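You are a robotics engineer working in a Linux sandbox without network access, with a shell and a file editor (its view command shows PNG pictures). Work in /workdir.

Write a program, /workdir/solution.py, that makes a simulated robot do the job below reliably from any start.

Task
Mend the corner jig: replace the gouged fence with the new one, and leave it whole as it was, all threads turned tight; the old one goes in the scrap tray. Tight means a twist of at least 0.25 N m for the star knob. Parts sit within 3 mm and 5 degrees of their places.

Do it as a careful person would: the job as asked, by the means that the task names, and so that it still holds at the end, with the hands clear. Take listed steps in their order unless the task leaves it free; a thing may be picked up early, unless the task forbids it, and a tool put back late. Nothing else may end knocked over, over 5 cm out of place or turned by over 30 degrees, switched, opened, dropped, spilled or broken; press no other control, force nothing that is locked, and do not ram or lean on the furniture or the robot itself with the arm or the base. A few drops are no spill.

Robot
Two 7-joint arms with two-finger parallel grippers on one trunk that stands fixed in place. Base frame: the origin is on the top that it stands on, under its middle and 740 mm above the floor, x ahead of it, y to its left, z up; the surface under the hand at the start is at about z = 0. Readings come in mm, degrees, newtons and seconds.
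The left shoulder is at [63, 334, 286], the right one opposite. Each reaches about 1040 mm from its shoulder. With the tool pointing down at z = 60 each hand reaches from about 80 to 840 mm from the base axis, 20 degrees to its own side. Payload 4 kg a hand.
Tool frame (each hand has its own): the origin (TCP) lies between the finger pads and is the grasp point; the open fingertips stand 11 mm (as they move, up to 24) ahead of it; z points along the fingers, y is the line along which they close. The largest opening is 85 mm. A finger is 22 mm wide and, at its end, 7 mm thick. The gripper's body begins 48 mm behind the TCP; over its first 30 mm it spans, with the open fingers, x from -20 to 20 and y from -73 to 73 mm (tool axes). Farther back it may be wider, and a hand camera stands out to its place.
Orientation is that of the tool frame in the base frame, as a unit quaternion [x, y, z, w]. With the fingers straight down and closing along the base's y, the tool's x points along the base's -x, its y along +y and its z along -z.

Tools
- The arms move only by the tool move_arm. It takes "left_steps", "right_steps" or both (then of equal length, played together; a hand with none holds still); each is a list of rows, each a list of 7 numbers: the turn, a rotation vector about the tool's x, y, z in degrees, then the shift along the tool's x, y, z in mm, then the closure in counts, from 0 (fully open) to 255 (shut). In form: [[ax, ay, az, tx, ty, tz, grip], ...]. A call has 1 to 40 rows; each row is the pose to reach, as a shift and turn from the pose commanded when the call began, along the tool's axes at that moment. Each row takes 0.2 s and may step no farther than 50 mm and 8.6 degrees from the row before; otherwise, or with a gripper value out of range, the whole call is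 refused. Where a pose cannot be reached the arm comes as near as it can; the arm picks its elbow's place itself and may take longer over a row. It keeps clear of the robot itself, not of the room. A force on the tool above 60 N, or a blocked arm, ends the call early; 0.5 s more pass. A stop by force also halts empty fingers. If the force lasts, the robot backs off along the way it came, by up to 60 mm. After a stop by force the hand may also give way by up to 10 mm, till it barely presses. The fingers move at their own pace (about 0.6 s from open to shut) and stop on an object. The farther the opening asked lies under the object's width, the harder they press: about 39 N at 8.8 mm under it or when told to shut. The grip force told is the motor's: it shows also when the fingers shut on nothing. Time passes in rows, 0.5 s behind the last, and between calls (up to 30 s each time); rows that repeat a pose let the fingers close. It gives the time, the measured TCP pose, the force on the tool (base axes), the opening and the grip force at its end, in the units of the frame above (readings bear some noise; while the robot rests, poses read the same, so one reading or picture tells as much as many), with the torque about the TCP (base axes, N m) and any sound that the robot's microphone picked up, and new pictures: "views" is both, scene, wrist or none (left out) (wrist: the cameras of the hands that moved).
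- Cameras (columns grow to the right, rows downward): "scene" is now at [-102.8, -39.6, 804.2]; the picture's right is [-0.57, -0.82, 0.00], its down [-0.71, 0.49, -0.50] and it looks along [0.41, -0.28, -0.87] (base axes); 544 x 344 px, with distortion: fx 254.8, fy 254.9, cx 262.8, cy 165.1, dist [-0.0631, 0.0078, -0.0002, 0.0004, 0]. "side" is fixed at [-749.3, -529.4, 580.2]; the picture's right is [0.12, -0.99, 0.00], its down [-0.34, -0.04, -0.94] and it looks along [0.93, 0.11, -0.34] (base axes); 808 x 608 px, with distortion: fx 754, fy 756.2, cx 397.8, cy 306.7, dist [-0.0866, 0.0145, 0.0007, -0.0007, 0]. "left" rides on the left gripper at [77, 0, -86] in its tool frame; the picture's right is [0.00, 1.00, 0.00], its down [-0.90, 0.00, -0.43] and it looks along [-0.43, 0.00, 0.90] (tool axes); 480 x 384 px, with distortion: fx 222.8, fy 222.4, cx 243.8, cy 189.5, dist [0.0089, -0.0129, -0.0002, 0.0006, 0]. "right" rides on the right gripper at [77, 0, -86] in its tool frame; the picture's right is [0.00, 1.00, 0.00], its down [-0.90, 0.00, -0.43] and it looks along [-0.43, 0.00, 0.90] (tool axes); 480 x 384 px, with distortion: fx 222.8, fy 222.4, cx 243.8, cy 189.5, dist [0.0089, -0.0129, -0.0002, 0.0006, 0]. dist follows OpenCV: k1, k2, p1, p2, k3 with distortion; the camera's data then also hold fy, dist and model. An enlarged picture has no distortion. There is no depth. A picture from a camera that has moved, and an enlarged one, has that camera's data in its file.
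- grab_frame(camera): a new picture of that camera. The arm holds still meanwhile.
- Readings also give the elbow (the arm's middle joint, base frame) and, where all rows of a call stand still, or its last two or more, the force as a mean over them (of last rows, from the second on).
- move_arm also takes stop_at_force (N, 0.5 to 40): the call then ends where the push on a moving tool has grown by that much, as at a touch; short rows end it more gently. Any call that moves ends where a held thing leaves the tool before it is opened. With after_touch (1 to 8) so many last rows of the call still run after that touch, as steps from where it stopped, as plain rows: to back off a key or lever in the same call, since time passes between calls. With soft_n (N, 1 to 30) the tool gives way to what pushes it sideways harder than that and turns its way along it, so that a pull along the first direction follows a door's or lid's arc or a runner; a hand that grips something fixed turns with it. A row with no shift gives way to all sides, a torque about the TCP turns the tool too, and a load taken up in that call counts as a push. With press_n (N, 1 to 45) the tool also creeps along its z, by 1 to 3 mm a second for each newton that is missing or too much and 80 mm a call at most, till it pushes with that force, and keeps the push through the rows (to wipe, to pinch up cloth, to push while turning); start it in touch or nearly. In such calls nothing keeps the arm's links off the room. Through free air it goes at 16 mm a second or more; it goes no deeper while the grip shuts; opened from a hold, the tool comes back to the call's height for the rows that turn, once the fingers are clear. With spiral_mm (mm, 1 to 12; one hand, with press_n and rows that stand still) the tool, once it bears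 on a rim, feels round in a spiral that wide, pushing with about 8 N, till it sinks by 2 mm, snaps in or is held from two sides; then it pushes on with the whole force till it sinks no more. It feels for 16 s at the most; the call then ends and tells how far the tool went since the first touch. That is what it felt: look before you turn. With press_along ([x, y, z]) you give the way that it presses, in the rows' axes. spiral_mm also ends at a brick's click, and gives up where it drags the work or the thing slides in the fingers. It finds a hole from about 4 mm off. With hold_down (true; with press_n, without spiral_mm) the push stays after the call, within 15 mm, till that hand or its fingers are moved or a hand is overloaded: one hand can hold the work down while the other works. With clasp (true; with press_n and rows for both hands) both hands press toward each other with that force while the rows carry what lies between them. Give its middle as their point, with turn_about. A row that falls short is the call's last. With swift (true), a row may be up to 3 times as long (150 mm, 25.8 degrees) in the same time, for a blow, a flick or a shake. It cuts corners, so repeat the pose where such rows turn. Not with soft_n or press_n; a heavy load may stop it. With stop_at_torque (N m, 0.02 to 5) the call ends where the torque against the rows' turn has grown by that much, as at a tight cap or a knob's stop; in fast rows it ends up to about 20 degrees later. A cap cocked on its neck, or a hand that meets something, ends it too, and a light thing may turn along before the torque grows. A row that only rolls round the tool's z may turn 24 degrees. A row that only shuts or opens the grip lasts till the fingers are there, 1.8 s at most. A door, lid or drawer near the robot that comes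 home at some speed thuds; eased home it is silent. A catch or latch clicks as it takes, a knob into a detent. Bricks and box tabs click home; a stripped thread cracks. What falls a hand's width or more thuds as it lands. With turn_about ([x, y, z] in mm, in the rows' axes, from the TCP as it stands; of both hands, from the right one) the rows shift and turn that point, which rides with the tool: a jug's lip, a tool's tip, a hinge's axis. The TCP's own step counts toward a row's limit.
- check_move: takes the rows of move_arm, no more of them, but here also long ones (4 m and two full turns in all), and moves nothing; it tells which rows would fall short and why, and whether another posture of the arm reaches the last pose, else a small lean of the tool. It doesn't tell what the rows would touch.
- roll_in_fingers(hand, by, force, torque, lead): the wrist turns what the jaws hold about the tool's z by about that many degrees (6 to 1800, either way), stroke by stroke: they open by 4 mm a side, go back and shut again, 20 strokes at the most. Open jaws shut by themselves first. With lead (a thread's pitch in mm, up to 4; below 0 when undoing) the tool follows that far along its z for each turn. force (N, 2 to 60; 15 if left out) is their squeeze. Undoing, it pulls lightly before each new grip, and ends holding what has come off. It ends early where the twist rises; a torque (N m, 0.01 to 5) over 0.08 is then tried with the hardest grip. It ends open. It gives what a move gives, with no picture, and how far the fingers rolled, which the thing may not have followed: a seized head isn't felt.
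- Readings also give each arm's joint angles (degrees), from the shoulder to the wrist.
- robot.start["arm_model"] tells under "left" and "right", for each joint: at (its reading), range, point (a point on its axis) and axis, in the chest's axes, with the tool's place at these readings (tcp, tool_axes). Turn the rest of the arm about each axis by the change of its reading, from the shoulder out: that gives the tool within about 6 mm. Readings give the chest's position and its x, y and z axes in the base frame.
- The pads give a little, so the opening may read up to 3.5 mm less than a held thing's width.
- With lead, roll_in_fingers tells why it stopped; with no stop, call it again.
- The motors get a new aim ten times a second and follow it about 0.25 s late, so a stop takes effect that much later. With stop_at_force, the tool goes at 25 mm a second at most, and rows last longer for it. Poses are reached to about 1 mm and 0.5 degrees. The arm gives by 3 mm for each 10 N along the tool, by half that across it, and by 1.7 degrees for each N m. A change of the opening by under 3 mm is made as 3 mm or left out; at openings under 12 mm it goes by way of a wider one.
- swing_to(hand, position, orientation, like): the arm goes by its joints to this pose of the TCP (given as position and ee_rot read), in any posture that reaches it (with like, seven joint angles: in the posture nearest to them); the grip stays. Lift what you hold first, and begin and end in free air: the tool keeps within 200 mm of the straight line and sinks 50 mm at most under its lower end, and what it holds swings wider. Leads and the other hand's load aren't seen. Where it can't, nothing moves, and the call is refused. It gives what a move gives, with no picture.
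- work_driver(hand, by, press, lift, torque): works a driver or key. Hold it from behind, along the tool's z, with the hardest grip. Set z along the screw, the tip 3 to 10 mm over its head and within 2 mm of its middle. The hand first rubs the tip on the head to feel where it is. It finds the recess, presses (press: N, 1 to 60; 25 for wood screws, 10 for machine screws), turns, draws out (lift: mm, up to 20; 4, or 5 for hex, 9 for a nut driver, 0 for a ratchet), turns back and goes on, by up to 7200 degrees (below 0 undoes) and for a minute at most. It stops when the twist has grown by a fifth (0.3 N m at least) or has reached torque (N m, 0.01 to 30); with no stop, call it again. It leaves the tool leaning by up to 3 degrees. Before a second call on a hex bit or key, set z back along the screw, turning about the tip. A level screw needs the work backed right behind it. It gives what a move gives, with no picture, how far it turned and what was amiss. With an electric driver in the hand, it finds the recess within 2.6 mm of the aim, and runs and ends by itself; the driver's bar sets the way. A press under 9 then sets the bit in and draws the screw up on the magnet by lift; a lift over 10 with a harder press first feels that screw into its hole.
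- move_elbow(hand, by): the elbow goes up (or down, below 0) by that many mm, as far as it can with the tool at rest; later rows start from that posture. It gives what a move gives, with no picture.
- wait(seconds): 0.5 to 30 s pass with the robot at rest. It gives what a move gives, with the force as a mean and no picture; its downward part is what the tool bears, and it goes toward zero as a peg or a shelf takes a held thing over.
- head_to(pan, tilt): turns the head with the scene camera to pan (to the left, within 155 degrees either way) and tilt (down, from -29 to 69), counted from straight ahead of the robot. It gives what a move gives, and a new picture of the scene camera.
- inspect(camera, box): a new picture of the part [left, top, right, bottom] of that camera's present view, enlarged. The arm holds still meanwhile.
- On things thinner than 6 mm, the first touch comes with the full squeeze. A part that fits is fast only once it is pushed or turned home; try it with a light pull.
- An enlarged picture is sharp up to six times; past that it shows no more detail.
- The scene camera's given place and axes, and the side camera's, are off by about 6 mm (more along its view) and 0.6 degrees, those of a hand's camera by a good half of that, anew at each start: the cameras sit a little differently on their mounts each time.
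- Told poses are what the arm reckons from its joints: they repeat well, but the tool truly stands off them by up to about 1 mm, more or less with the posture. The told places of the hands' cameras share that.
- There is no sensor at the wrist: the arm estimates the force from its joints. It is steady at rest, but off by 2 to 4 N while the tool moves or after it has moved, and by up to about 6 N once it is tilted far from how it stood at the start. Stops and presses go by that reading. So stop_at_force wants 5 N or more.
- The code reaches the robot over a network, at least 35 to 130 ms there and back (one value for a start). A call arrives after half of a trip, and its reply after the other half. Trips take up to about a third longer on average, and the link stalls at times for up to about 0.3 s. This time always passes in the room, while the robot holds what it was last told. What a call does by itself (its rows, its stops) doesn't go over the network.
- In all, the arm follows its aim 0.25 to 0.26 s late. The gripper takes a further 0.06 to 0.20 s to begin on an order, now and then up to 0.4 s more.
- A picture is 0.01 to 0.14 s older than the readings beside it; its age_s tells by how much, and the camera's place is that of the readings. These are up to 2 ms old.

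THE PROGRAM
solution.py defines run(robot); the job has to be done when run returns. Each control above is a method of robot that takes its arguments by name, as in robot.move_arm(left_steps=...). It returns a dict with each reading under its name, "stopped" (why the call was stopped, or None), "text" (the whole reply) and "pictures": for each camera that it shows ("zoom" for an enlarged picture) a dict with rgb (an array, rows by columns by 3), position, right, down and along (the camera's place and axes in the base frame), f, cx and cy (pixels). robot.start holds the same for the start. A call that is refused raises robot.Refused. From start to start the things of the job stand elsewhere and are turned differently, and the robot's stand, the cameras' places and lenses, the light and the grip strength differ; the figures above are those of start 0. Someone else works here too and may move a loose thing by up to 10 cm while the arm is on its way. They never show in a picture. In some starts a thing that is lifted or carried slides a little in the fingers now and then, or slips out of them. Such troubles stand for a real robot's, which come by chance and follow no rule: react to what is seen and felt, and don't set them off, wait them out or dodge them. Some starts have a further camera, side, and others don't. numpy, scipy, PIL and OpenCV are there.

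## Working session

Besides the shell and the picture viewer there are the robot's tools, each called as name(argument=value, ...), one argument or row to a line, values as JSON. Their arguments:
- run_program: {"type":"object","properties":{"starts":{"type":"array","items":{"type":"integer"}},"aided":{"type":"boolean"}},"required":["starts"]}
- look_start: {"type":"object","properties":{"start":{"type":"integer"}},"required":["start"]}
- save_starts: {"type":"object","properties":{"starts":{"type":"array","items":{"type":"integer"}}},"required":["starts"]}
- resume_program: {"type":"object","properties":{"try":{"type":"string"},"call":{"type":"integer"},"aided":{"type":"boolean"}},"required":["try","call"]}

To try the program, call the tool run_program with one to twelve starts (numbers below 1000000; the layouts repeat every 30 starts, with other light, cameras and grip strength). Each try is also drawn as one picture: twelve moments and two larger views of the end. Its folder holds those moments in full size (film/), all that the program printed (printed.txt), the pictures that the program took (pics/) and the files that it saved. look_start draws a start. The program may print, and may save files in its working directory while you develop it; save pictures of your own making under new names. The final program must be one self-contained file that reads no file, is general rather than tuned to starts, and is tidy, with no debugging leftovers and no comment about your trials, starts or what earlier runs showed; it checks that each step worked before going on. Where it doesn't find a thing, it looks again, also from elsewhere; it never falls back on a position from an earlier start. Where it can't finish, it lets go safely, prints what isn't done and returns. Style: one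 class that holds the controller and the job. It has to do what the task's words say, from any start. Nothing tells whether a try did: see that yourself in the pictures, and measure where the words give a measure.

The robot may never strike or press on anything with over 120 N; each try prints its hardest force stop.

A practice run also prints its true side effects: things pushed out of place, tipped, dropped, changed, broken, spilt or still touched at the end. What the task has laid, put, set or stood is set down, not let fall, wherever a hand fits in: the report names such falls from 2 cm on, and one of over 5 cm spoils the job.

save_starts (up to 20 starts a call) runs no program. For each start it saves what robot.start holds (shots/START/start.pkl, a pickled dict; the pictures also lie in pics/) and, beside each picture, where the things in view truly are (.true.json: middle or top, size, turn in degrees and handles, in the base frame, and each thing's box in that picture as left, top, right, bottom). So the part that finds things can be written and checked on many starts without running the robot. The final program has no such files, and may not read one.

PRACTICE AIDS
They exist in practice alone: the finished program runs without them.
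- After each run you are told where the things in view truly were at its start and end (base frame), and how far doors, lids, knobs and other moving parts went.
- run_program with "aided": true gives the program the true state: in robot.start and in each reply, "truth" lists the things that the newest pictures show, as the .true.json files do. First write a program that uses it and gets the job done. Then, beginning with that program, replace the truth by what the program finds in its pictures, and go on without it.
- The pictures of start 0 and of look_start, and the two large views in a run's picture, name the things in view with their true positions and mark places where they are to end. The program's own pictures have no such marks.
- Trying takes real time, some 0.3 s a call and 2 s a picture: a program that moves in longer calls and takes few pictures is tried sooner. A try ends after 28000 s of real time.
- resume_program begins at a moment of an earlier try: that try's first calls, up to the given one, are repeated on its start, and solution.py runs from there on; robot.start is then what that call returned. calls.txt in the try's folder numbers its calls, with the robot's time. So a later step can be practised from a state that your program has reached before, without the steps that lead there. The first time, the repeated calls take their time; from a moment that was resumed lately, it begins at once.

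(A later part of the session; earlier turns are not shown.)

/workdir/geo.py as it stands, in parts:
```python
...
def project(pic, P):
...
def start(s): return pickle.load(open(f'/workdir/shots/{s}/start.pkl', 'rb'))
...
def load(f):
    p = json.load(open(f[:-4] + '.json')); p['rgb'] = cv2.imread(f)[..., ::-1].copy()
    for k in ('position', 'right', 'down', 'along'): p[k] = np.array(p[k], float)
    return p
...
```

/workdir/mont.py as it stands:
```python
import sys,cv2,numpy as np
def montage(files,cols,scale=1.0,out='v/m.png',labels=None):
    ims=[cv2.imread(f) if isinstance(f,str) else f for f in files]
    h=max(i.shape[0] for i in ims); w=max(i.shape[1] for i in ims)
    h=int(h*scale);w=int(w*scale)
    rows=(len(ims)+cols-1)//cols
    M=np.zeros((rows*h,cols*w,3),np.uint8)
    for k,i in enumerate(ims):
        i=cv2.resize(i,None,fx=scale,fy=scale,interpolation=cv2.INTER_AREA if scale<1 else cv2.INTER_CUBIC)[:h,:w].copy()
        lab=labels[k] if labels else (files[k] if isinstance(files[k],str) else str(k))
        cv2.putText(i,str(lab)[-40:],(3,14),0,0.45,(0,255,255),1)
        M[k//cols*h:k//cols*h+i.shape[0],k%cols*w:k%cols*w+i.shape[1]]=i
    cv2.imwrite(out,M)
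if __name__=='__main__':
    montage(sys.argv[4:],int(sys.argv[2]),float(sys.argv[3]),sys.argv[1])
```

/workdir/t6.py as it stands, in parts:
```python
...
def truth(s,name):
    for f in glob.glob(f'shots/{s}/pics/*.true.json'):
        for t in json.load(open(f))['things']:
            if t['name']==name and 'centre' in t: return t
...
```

View /workdir/v/m1.png

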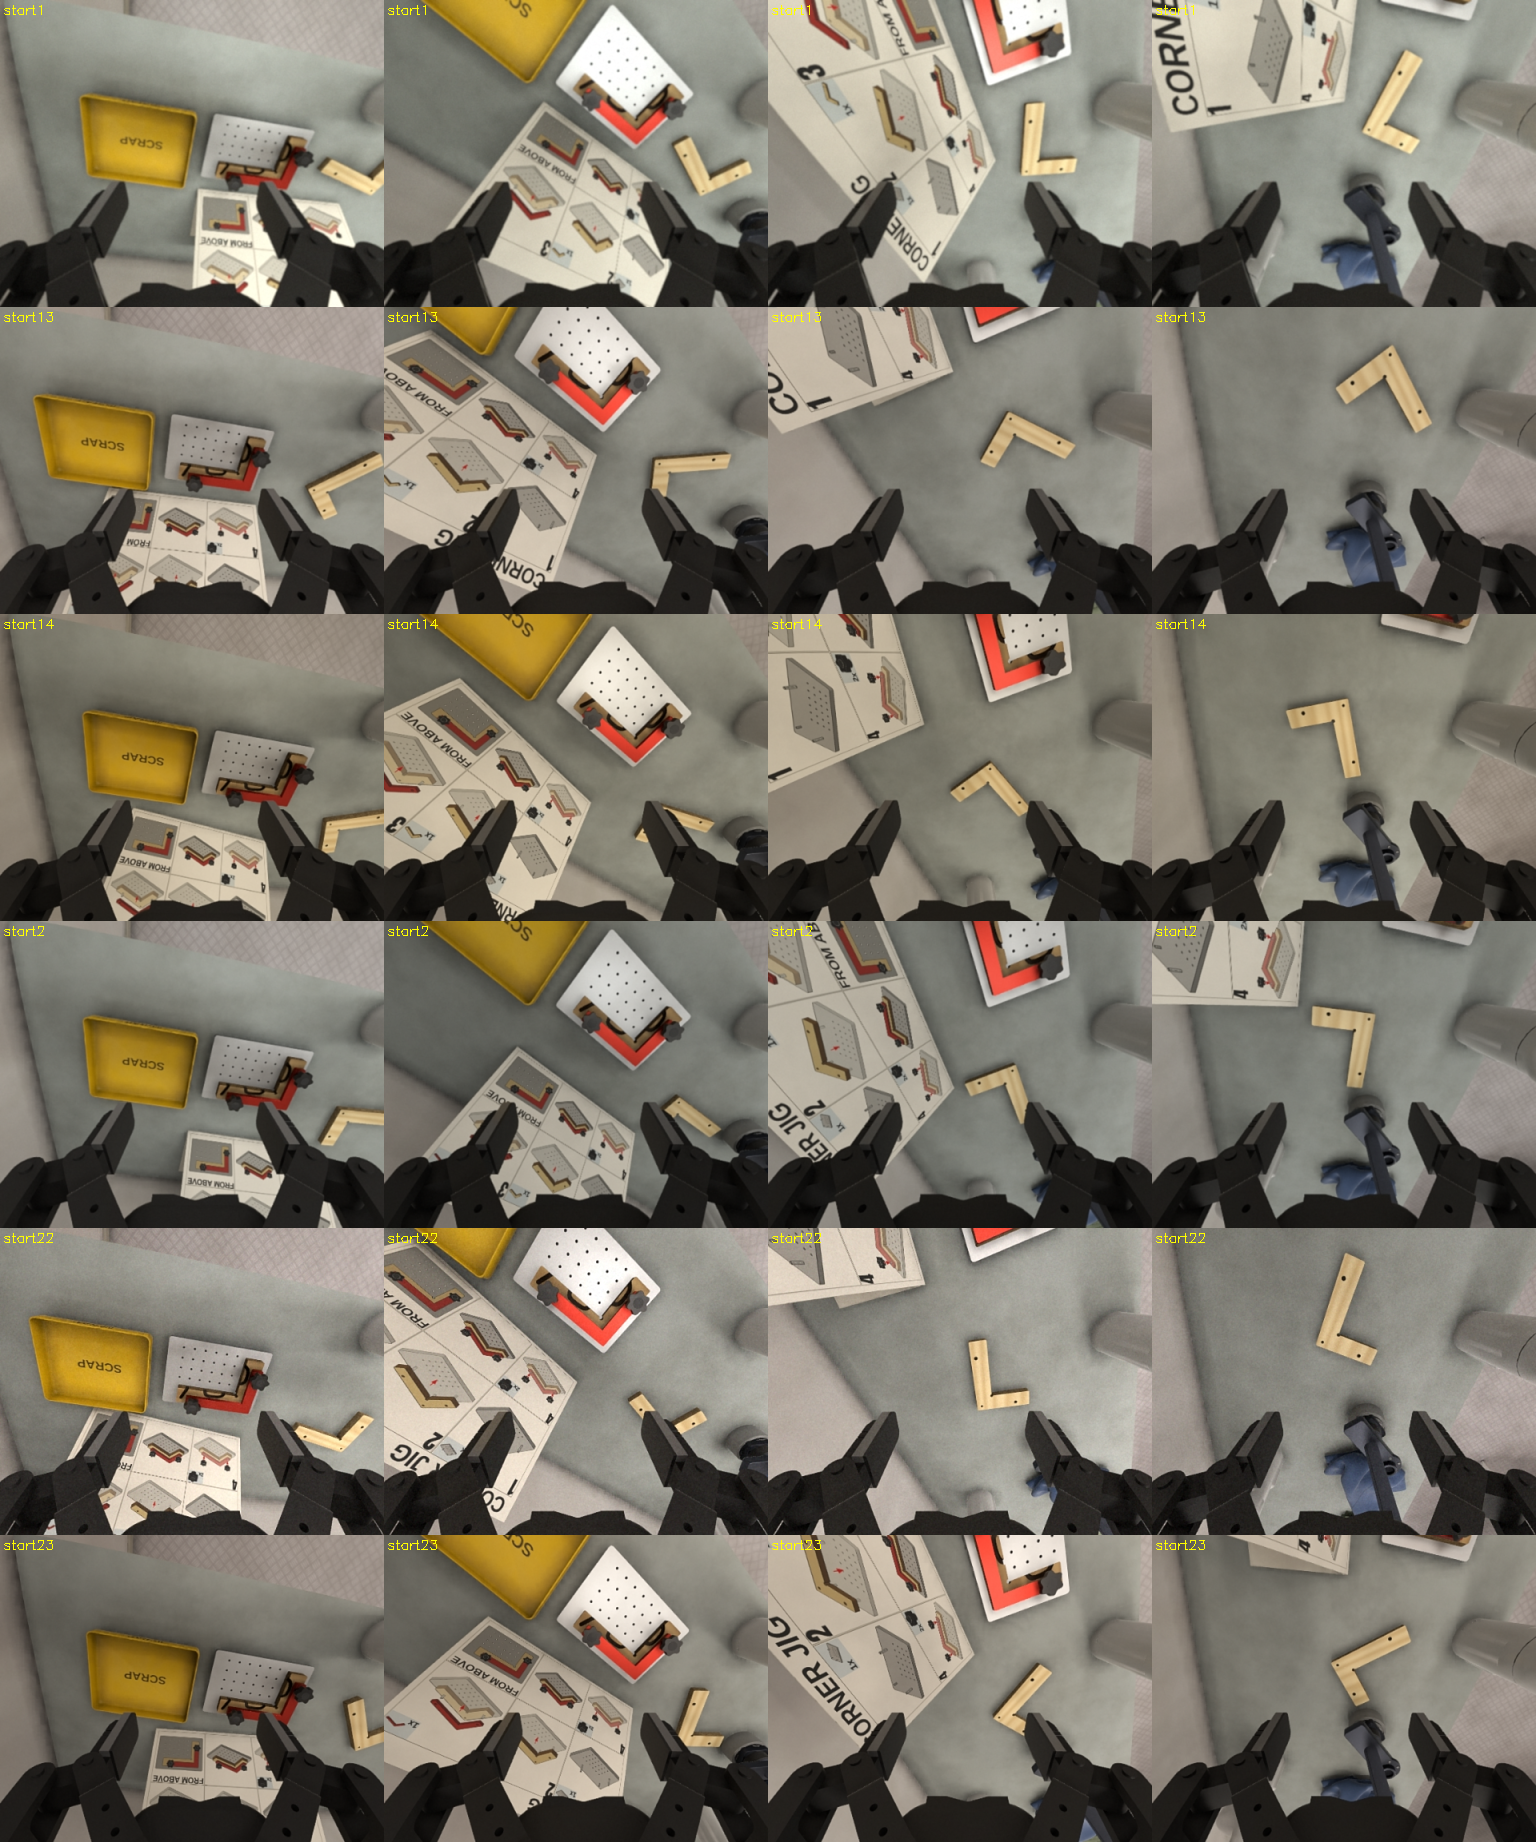

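View /workdir/v/m2.png

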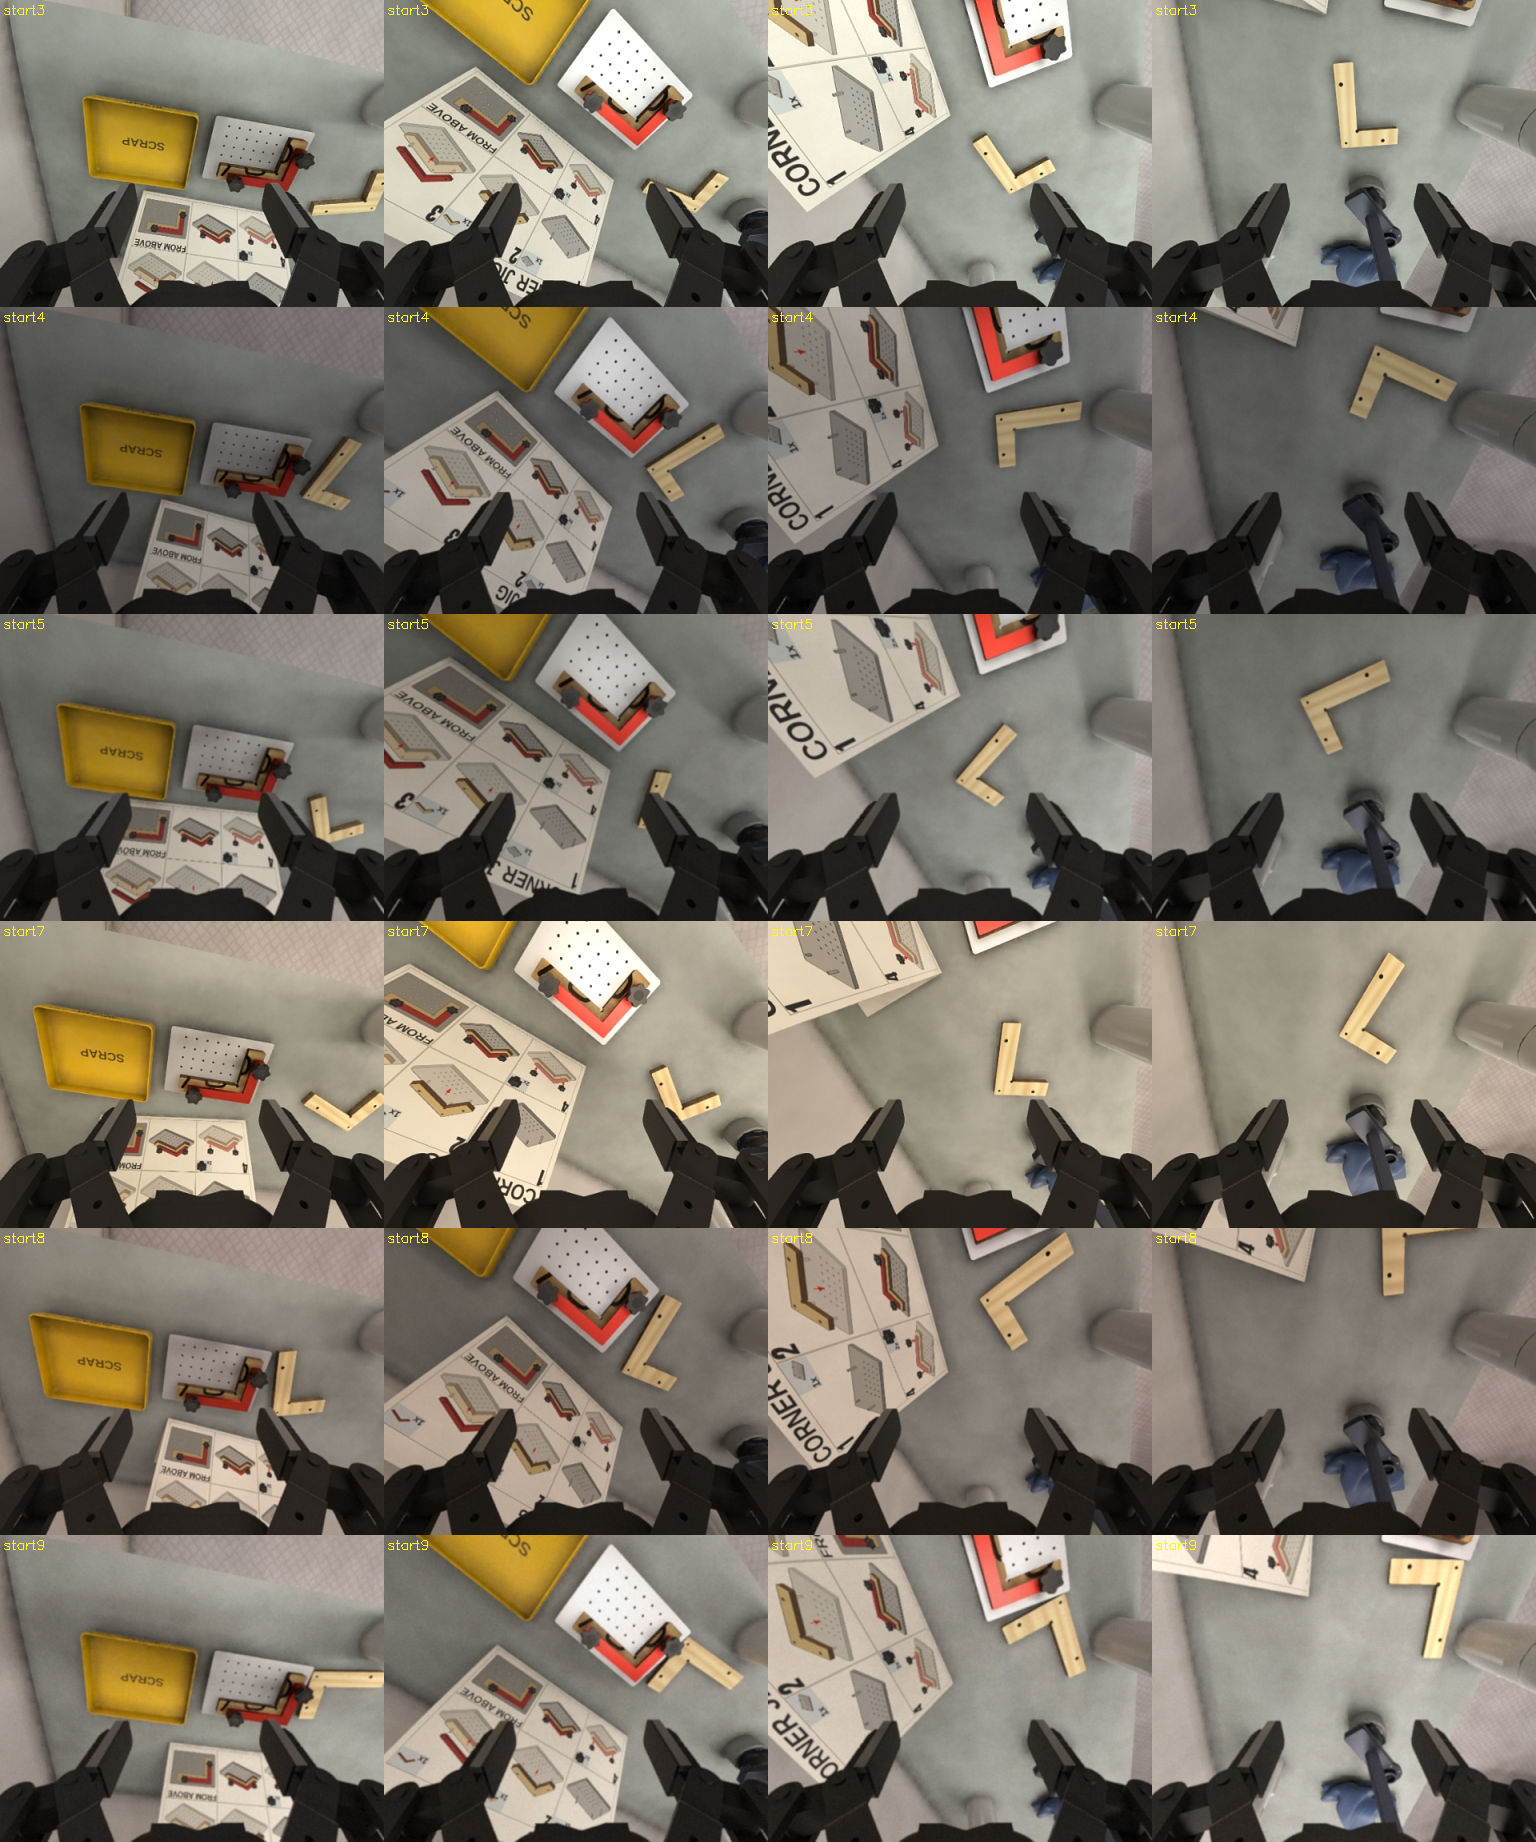

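```bash
cd /workdir && python3 - <<'E'
import glob
from mont import montage
sets=open('v/sets.txt').read().split()
fs=[];lab=[]
for s in [sets[i] for i in (0,3,4,7,9,11)]:
    f=sorted(glob.glob(s+'/pics/*_right.png'))[5:]; fs+=f; lab+=[s[9:]]*5
montage(fs,5,0.75,'v/m1.png',lab)
E
cat runs/009_start1/pics/004_right.json; cat runs/009_start1/calls.txt | cut -c1-200; cat runs/009_start1/printed.txt; python3 -c "
import pickle
for t in pickle.load(open('/workdir/runs/009_start1/truth.pkl','rb')): print(t)
st=pickle.load(open('/workdir/shots/1/start.pkl','rb')); print(st.keys()); print(st['arm_model']['right'])"
```

```text
{"position": [369.4, -639.6, 416.0], "right": [-0.8201, 0.5721, 0.0084], "down": [0.5194, 0.7382, 0.4305], "along": [0.24, 0.3573, -0.9026], "f": 222.8, "cx": 243.8, "cy": 189.5, "fy": 222.4, "dist": [0.0089, -0.0129, -0.0002, 0.0006, 0], "model": "radial", "age_s": 0.055}1 0.8 s move_arm
2 3.7 s move_arm
3 4.5 s move_arm
4 6.5 s move_arm
5 9.1 s move_arm
6 11.6 s move_arm
7 13.3 s move_arm
8 15.8 s move_arm
9 17.1 s move_arm
10 20.6 s move_arm
11 23.4 s move_arm
12 26.1 s move_arm
13 29.5 s move_arm
[210.7, 189.3, 481.0] [48.2, -13.0, 3.6, 85.5, 0.8, 107.5, 135.6] [1.1, 404.0, 696.0]
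[-13.7, 17.7, 30.0, 83.0, -8.7, 82.1, -81.1] None
[7.8, 12.1, 16.6, 88.8, -3.6, 79.1, -86.1] None
[26.0, 4.5, 1.1, 97.5, 0.2, 78.1, -89.8] None
[39.9, -1.9, -14.3, 104.0, -0.6, 78.0, -89.0] None
[14.7, -0.2, 20.5, 131.3, -0.2, 49.2, -38.9] None
[9.3, 25.6, 39.2, 119.7, -23.6, 42.7, -85.1] None
[-5.4, 18.6, 14.9, 133.2, -9.4, 28.7, -17.3] None
[-25.2, 13.6, -0.6, 114.8, 0.0, 51.4, 59.8] None
[-30.7, 21.8, -17.3, 125.0, 11.4, 34.9, 115.0] None
{'name': 'new fence', 'centre': [138.0, -199.0, 9.0], 'size': [185.0, 135.0, 18.0], 'yaw': -60.0, 'tilt': 0, 'foot_top_z': [0.0, 18.0]}
{'name': 'clamp bar', 'centre': [356.0, -367.0, 40.0], 'size': [162.0, 117.0, 10.0], 'yaw': -45.0, 'tilt': 0, 'foot_top_z': [35.0, 45.0]}
{'name': 'star knob', 'centre': [434.0, -379.0, 59.0], 'size': [40.0, 35.0, 28.0], 'yaw': -45.0, 'tilt': 0, 'foot_top_z': [45.0, 73.0]}
{'name': 'star knob', 'centre': [278.0, -347.0, 59.0], 'size': [40.0, 35.0, 28.0], 'yaw': -45.0, 'tilt': 0, 'foot_top_z': [45.0, 73.0]}
{'name': 'gouged fence', 'centre': [358.0, -381.0, 26.0], 'size': [185.0, 135.0, 18.0], 'yaw': -45.0, 'tilt': 0, 'foot_top_z': [17.0, 35.0]}
{'name': 'scrap tray', 'top': [573.0, -572.0, 4.0], 'size': [236.0, 192.0], 'yaw': -45.0}
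{'name': 'jig leaflet', 'centre': [450.0, -163.0, 133.0], 'size': [420.0, 193.0, 265.0], 'yaw': -43.0, 'tilt': 0, 'foot_top_z': [0.0, 265.0]}
{'name': 'jig plate', 'centre': [361.0, -388.0, 26.0], 'size': [240.0, 170.0, 52.0], 'yaw': -45.0, 'tilt': 0, 'foot_top_z': [0.0, 52.0]}
{'name': 'scrap tray', 'centre': [573.0, -572.0, 18.0], 'size': [245.0, 200.0, 35.0], 'yaw': -45.0, 'tilt': 0, 'foot_top_z': [0.0, 35.0]}
dict_keys(['stopped', 'text', 'time', 'left_position', 'left_ee_rot', 'left_wrist_force', 'left_torque', 'left_gripper_width', 'left_finger_force', 'left_joint angles', 'left_elbow', 'right_position', 'right_ee_rot', 'right_wrist_force', 'right_torque', 'right_gripper_width', 'right_finger_force', 'right_joint angles', 'right_elbow', 'chest position', 'chest axes', 'pictures', 'arm_model'])
{'at': [2.1, 7.58, 35.48, 96.86, -4.52, 76.92, -145.73], 'range': [[-175.0, 175.0], [-126.0, 126.0], [-175.0, 175.0], [2.0, 145.0], [-175.0, 175.0], [-117.0, 117.0], [-175.0, 175.0]], 'point': [[60.0, -330.0, -128.3], [60.2, -335.4, 0.0], [88.2, -340.7, 208.6], [119.4, -334.4, 416.6], [290.9, -443.1, 369.2], [376.4, -500.9, 345.4], [376.7, -500.9, 178.0]], 'axis': [[0.0, 0.0, 1.0], [-0.0366, 0.9993, 0.0], [-0.1318, -0.0048, -0.9913], [0.5452, 0.8348, -0.0766], [-0.8062, 0.5471, 0.225], [0.5616, 0.8274, 0.0003], [-0.0013, 0.0005, 1.0]], 'slides': [False, False, False, False, False, False, False], 'tcp': [376.9, -500.9, 35.9], 'tool_axes': [[-1.0, -0.0019, -0.0013], [-0.0018, 1.0, -0.0006], [0.0013, -0.0005, -1.0]]}
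```

View /workdir/v/m1.png

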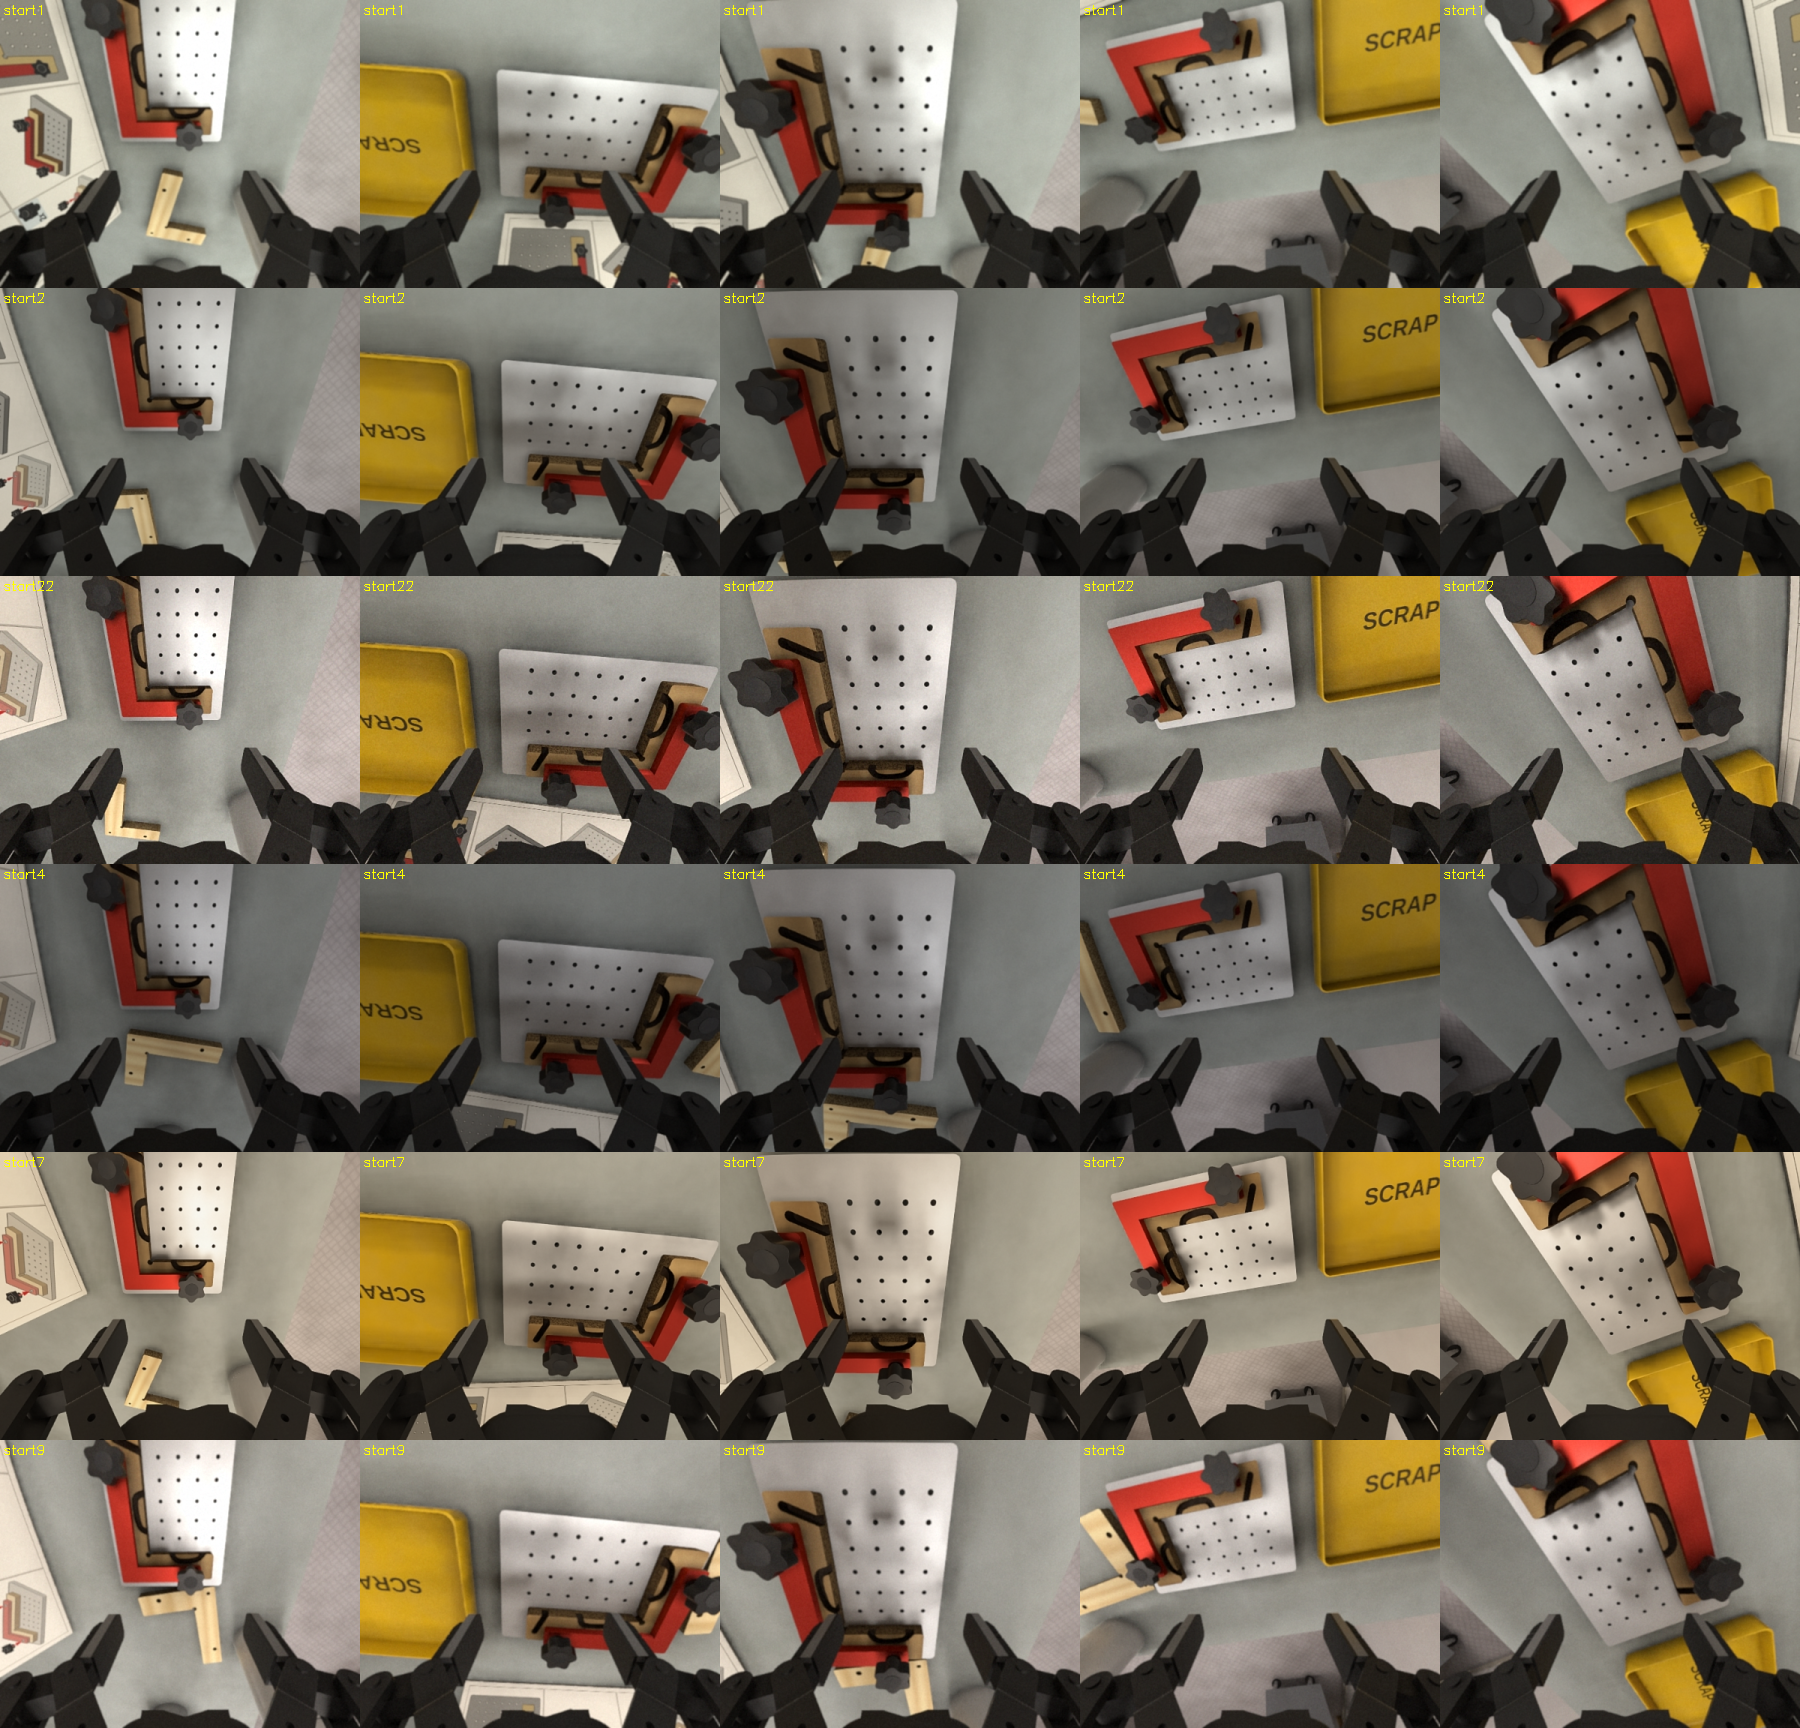

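```bash
cd /workdir && mkdir -p src && cat > src/a_head.py <<'E'
"""Replace the gouged fence of the corner jig, using the right arm and its wrist camera.

Lengths are in mm and angles in degrees; poses are 4x4 matrices in the base frame. The fence
and the clamp bar are described in the plate's axes, with z = 0 at their own underside.
"""
import cv2
import numpy as np
from numpy.linalg import inv, norm
from scipy import ndimage
from scipy.optimize import least_squares
from scipy.spatial import ConvexHull
from scipy.spatial.transform import Rotation

STUDS = [(45, 58), (-88, -30)]
STUD_TOP = 52
PLATE_TOP = 17
GRID = np.array([(u, v, PLATE_TOP) for u in range(-40, 86, 25) for v in range(-65, 11, 25)], float)
LOBES = np.radians(np.arange(0, 360, 7.5))

PLATE = dict(height=PLATE_TOP, boxes=[(-120, -85, 120, 85)])
TRAY = dict(height=35, boxes=[(-122.5, -100, 122.5, 100)], holes=[], tint='yellow',
            outline=[(-122.5, -100), (122.5, -100), (122.5, 100), (-122.5, 100)])
FENCE = dict(height=18, boxes=[(-100, 30, 85, 70), (-100, -65, -60, 70)], holes=STUDS, tint='wood',
             outline=[(-100, 70), (-100, -65), (-60, -65), (-60, 30), (85, 30), (85, 70)],
             width=40, grip=(-35, 50, 28), seat=17)
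BAR = dict(height=10, boxes=[(-100, 46, 62, 70), (-100, -47, -76, 70)], holes=STUDS, tint='red',
           outline=[(-100, 70), (-100, -47), (-76, -47), (-76, 46), (62, 46), (62, 70)],
           width=24, grip=(-40, 58, 26.5), seat=35)
KNOB = dict(height=28, boxes=[(-19, -18, 19, 18)], holes=[], tint='black',
            outline=(17.8 + 2.2 * np.cos(6 * LOBES))[:, None] * np.c_[np.cos(LOBES), np.sin(LOBES)],
            width=35, grip=(0, 0, 37), seat=45)
PARTS = {'plate': PLATE, 'tray': TRAY, 'old fence': FENCE, 'new fence': FENCE, 'clamp bar': BAR,
         'far knob': KNOB, 'near knob': KNOB}
LEAFLET = np.array([(u, v, z) for u in (-210, 210) for v, z in ((-96, 0), (50, 265), (96, 0))], float)

SHOULDER = np.array([60.0, -330.0, 286.0])
WRIST_BEHIND = 309.5
FULL_OPEN = 85.3


def pose(x=0.0, y=0.0, z=0.0, yaw=0.0):
    c, s = np.cos(np.radians(yaw)), np.sin(np.radians(yaw))
    return np.array([[c, -s, 0, x], [s, c, 0, y], [0, 0, 1, z], [0, 0, 0, 1]], float)


def motion(shift=(0, 0, 0), turn=(0, 0, 0)):
    frame = pose(*shift)
    frame[:3, :3] = Rotation.from_rotvec(turn, degrees=True).as_matrix()
    return frame


def hand_pose(x, y, z, heading, lean=0.0):
    """Fingers down, the camera looking toward the heading; the fingers lean that way too."""
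    return pose(x, y, z, heading) @ motion(turn=(0, 180 - lean, 0))


def raised(frame, by):
    return pose(z=by) @ frame


def apply(frame, points):
    return np.asarray(points, float) @ frame[:3, :3].T + frame[:3, 3]


def turn_of(frame):
    return Rotation.from_matrix(frame[:3, :3]).as_rotvec(degrees=True)


def yaw_of(frame):
    return np.degrees(np.arctan2(-frame[0, 1], frame[1, 1]))


def tilt_of(frame):
    return np.degrees(np.arccos(np.clip(frame[2, 2], -1, 1)))


def wrap(angle, period=360):
    return (angle + period / 2) % period - period / 2


def ramp(values, low, high):
    return np.clip((values - low) / (high - low), 0, 1)


def lattice(low, high, spacing=1e9):
    """Points that fill a box; its corners only, unless a spacing is given."""
    axes = [np.linspace(a, b, int(np.ceil(abs(b - a) / spacing)) + 1) for a, b in zip(low, high)]
    return np.stack(np.meshgrid(*axes), -1).reshape(-1, 3)


def blocks(part, spacing=1e9):
    return [lattice((u0, v0, 0), (u1, v1, part['height']), spacing) for u0, v0, u1, v1 in part['boxes']]


def solid(points):
    """The bounding planes of the points' convex hull."""
    return np.unique(ConvexHull(points).equations.round(5), axis=0)


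def hand_blocks(opening, spacing=1e9):
    """Fingers, links, palm, camera and wrist as point sets in the tool frame."""
    tip = np.interp(opening, [22, 35, 55, 70, 85], [24.5, 23.7, 20.5, 16.5, 11])
    half = opening / 2
    finger = [lattice((-11, half, tip - 20), (11, half + 8, tip), spacing / 2),
              lattice((-11, half, tip - 40), (11, half + 14, tip - 20), spacing / 2),
              lattice((-19, max(half - 8, 0), tip - 60), (19, half + 30, tip - 40), spacing),
              lattice((-20, 0, -85), (20, max(half + 32, 60), tip - 60), spacing)]
    return finger + [points * (1, -1, 1) for points in finger] + [
        lattice((-38, -40, -140), (38, 40, -55), spacing * 1.5),
        lattice((55, -20, -125), (100, 20, -75), spacing),
        lattice((-45, -45, -170), (75, 45, -140), spacing * 1.5),
        lattice((-45, -45, -350), (45, 45, -170), spacing * 2.5)]


def rim_points(part):
    """Points along the top face's edges and holes, with the level normals that leave the face."""
    corners = np.asarray(part['outline'], float)
    points, normals = [], []
    for a, b in zip(corners, np.roll(corners, -1, 0)):
        length = norm(b - a)
        way = (b - a) / length
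        for s in np.arange(6, length - 5, 2.5) if length > 12 else [length / 2]:
            points.append(a + s * way)
            normals.append((way[1], -way[0]))
    for centre in part['holes']:
        for way in np.c_[np.cos(LOBES), np.sin(LOBES)][::2]:
            points.append(centre + 4.1 * way)
            normals.append(-way)
    count = len(points)
    return np.c_[points, np.full(count, part['height'])], np.c_[normals, np.zeros(count)]


E
cat > t7.py <<'E'
import glob, json
exec(open('src/a_head.py').read())
from geo import load, project
from mont import montage
ims=[]
for f,w in [('runs/009_start22/pics/004_right.png',85.3)]+[(f'runs/006_start0/pics/{n}_right.png',w) for n,w in ((227,24),(247,40))]:
    p=load(f); im=cv2.resize(p['rgb'][...,::-1],None,fx=2,fy=2,interpolation=cv2.INTER_CUBIC)
    im=np.uint8(255*(im/255)**0.6)
    q=dict(p,position=np.array([77,0,-86.]),right=np.array([0,1,0.]),down=np.array([-.903,0,-.43]),along=np.array([-.43,0,.903]),dist=[0]*5)
    for B in hand_blocks(w,8)[:9]:
        uv=project(q,B); uv=uv[np.isfinite(uv).all(1)]
        if len(uv)>2: cv2.polylines(im,[cv2.convexHull(np.int32(uv*2))],True,(0,255,0),1)
    ims.append(im)
montage(ims,2,0.9,'v/m1.png')
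E
ls runs/006_start0/pics | grep png | tr '\n' ' '; python3 t7.py
```

```text
190_right.png 216_right.png 217_zoom.png 218_zoom.png 221_right.png 222_zoom.png 223_zoom.png 226_right.png 227_right.png 231_right.png 232_right.png 234_zoom.png 235_zoom.png 237_right.png 238_zoom.png 239_zoom.png 241_right.png 242_zoom.png 243_zoom.png 246_right.png 247_right.png 248_zoom.png 249_right.png 253_right.png 254_right.png 256_right.png 257_zoom.png 258_zoom.png 260_right.png 261_zoom.png 262_zoom.png 264_right.png 265_zoom.png 266_zoom.png 270_right.png 271_zoom.png 273_right.png 274_zoom.png 
```

View /workdir/v/m1.png

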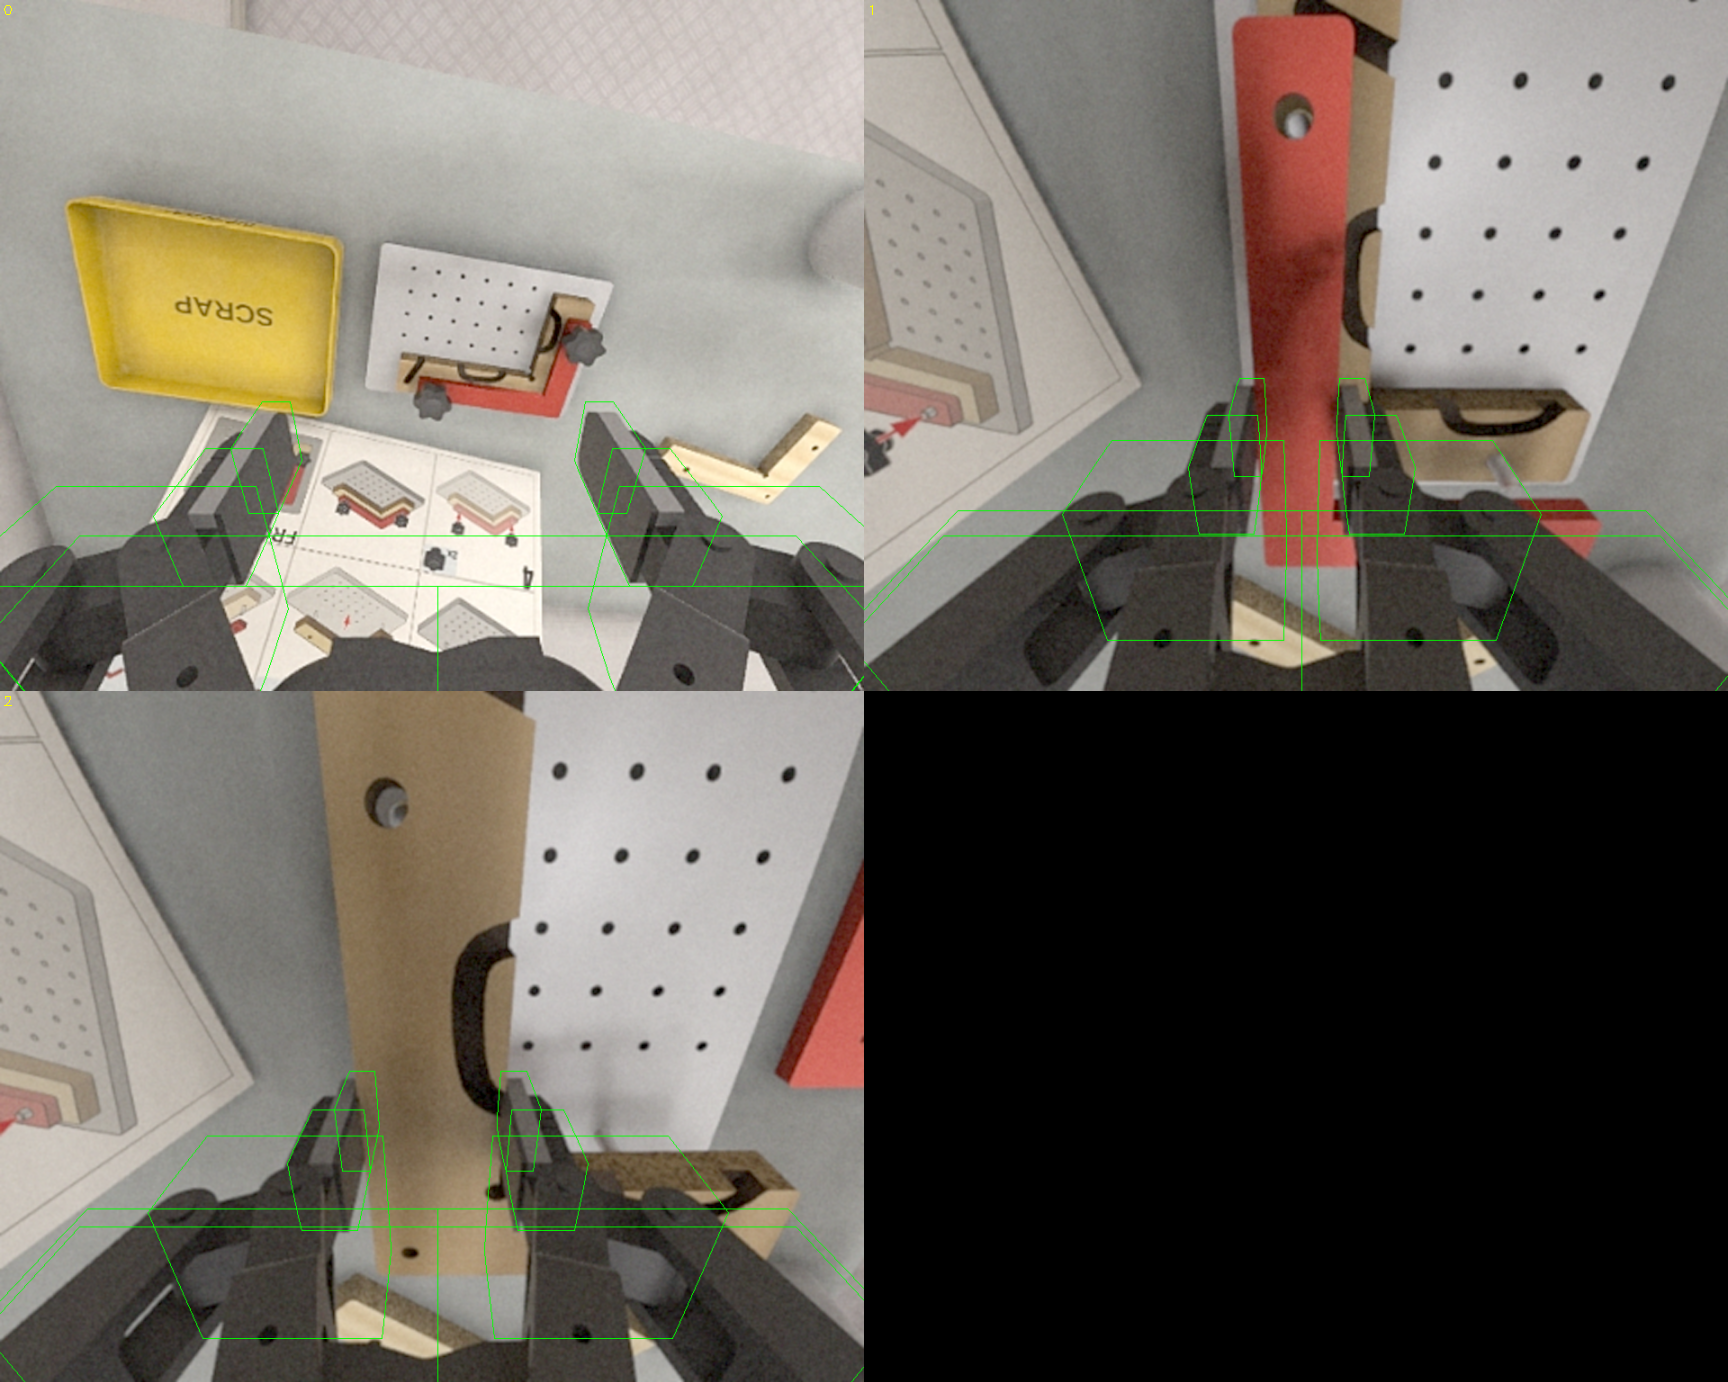

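```bash
cd /workdir && python3 - <<'E'
s=open('src/a_head.py').read()
s=s.replace("""              lattice((-11, half, tip - 40), (11, half + 14, tip - 20), spacing / 2),
              lattice((-19, max(half - 8, 0), tip - 60), (19, half + 30, tip - 40), spacing),
              lattice((-20, 0, -85), (20, max(half + 32, 60), tip - 60), spacing)]""",
"""              lattice((-11, half, tip - 42), (11, half + 14, tip - 20), spacing / 2),
              lattice((-14, half - 2, tip - 62), (14, half + 24, tip - 42), spacing),
              lattice((-20, half * 0.55 + 4, -85), (20, max(half + 32, 62), tip - 60), spacing)]""")
s=s.replace("lattice((-38, -40, -140), (38, 40, -55), spacing * 1.5)","lattice((-38, -40, -140), (38, 40, -61), spacing * 1.5)")
open('src/a_head.py','w').write(s)
E
cat > t8.py <<'E'
import glob, json
exec(open('src/a_head.py').read())
from geo import load, project
from mont import montage
sets=open('v/sets.txt').read().split()
ims=[]
for s in [sets[i] for i in (0,3,4,7,9,11)]:
    V=[load(f) for f in sorted(glob.glob(s+'/pics/*_right.png'))[1:5]]
    X,Y=np.meshgrid(np.arange(-100,900,3.),np.arange(200,-900,-3.))
    P=np.dstack([X,Y,0*X]); out=[]
    L=[np.log(cv2.GaussianBlur(v['rgb'].astype(np.float32),(0,0),1.0)+4) for v in V]
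    ch=[np.dstack([l[...,0]-l[...,1],l[...,1]-l[...,2],l[...,1]]) for l in L]
    ref=np.median(np.concatenate([c[:220].reshape(-1,3) for c in ch]),0); print(s,ref.round(3),[np.median(c[:220,:,2]).round(2) for c in ch])
    for v,c in zip(V,ch):
        c=c-ref; c[235:]=np.nan
        uv=np.nan_to_num(project(v,P),nan=-10).astype(np.float32)
        out.append(cv2.remap(c,uv[...,0],uv[...,1],cv2.INTER_LINEAR,borderValue=(np.nan,)*3))
    m=np.nanmedian(out,0)
    ims+= [np.uint8(np.clip(np.nan_to_num(128+m[...,k]*g),0,255))[...,None].repeat(3,2) for k,g in ((0,1000),(1,1000),(2,150))]
montage(ims,6,0.9,'v/m1.png')
E
python3 t8.py 2>&1 | grep -v -i warn
```

```text
  m=np.nanmedian(out,0)
runs/009_start1 [1.000e-03 7.700e-02 5.094e+00] [np.float32(5.07), np.float32(4.92), np.float32(5.17), np.float32(5.12)]
runs/009_start2 [-0.007  0.063  4.877] [np.float32(4.93), np.float32(4.67), np.float32(4.91), np.float32(4.9)]
runs/009_start22 [0.015 0.061 5.009] [np.float32(5.02), np.float32(5.06), np.float32(5.06), np.float32(4.92)]
runs/009_start4 [0.    0.033 4.637] [np.float32(4.57), np.float32(4.71), np.float32(4.74), np.float32(4.58)]
runs/009_start7 [0.046 0.123 5.086] [np.float32(5.04), np.float32(5.15), np.float32(5.12), np.float32(5.08)]
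runs/009_start9 [0.028 0.064 5.03 ] [np.float32(4.96), np.float32(4.86), np.float32(5.05), np.float32(5.14)]
```

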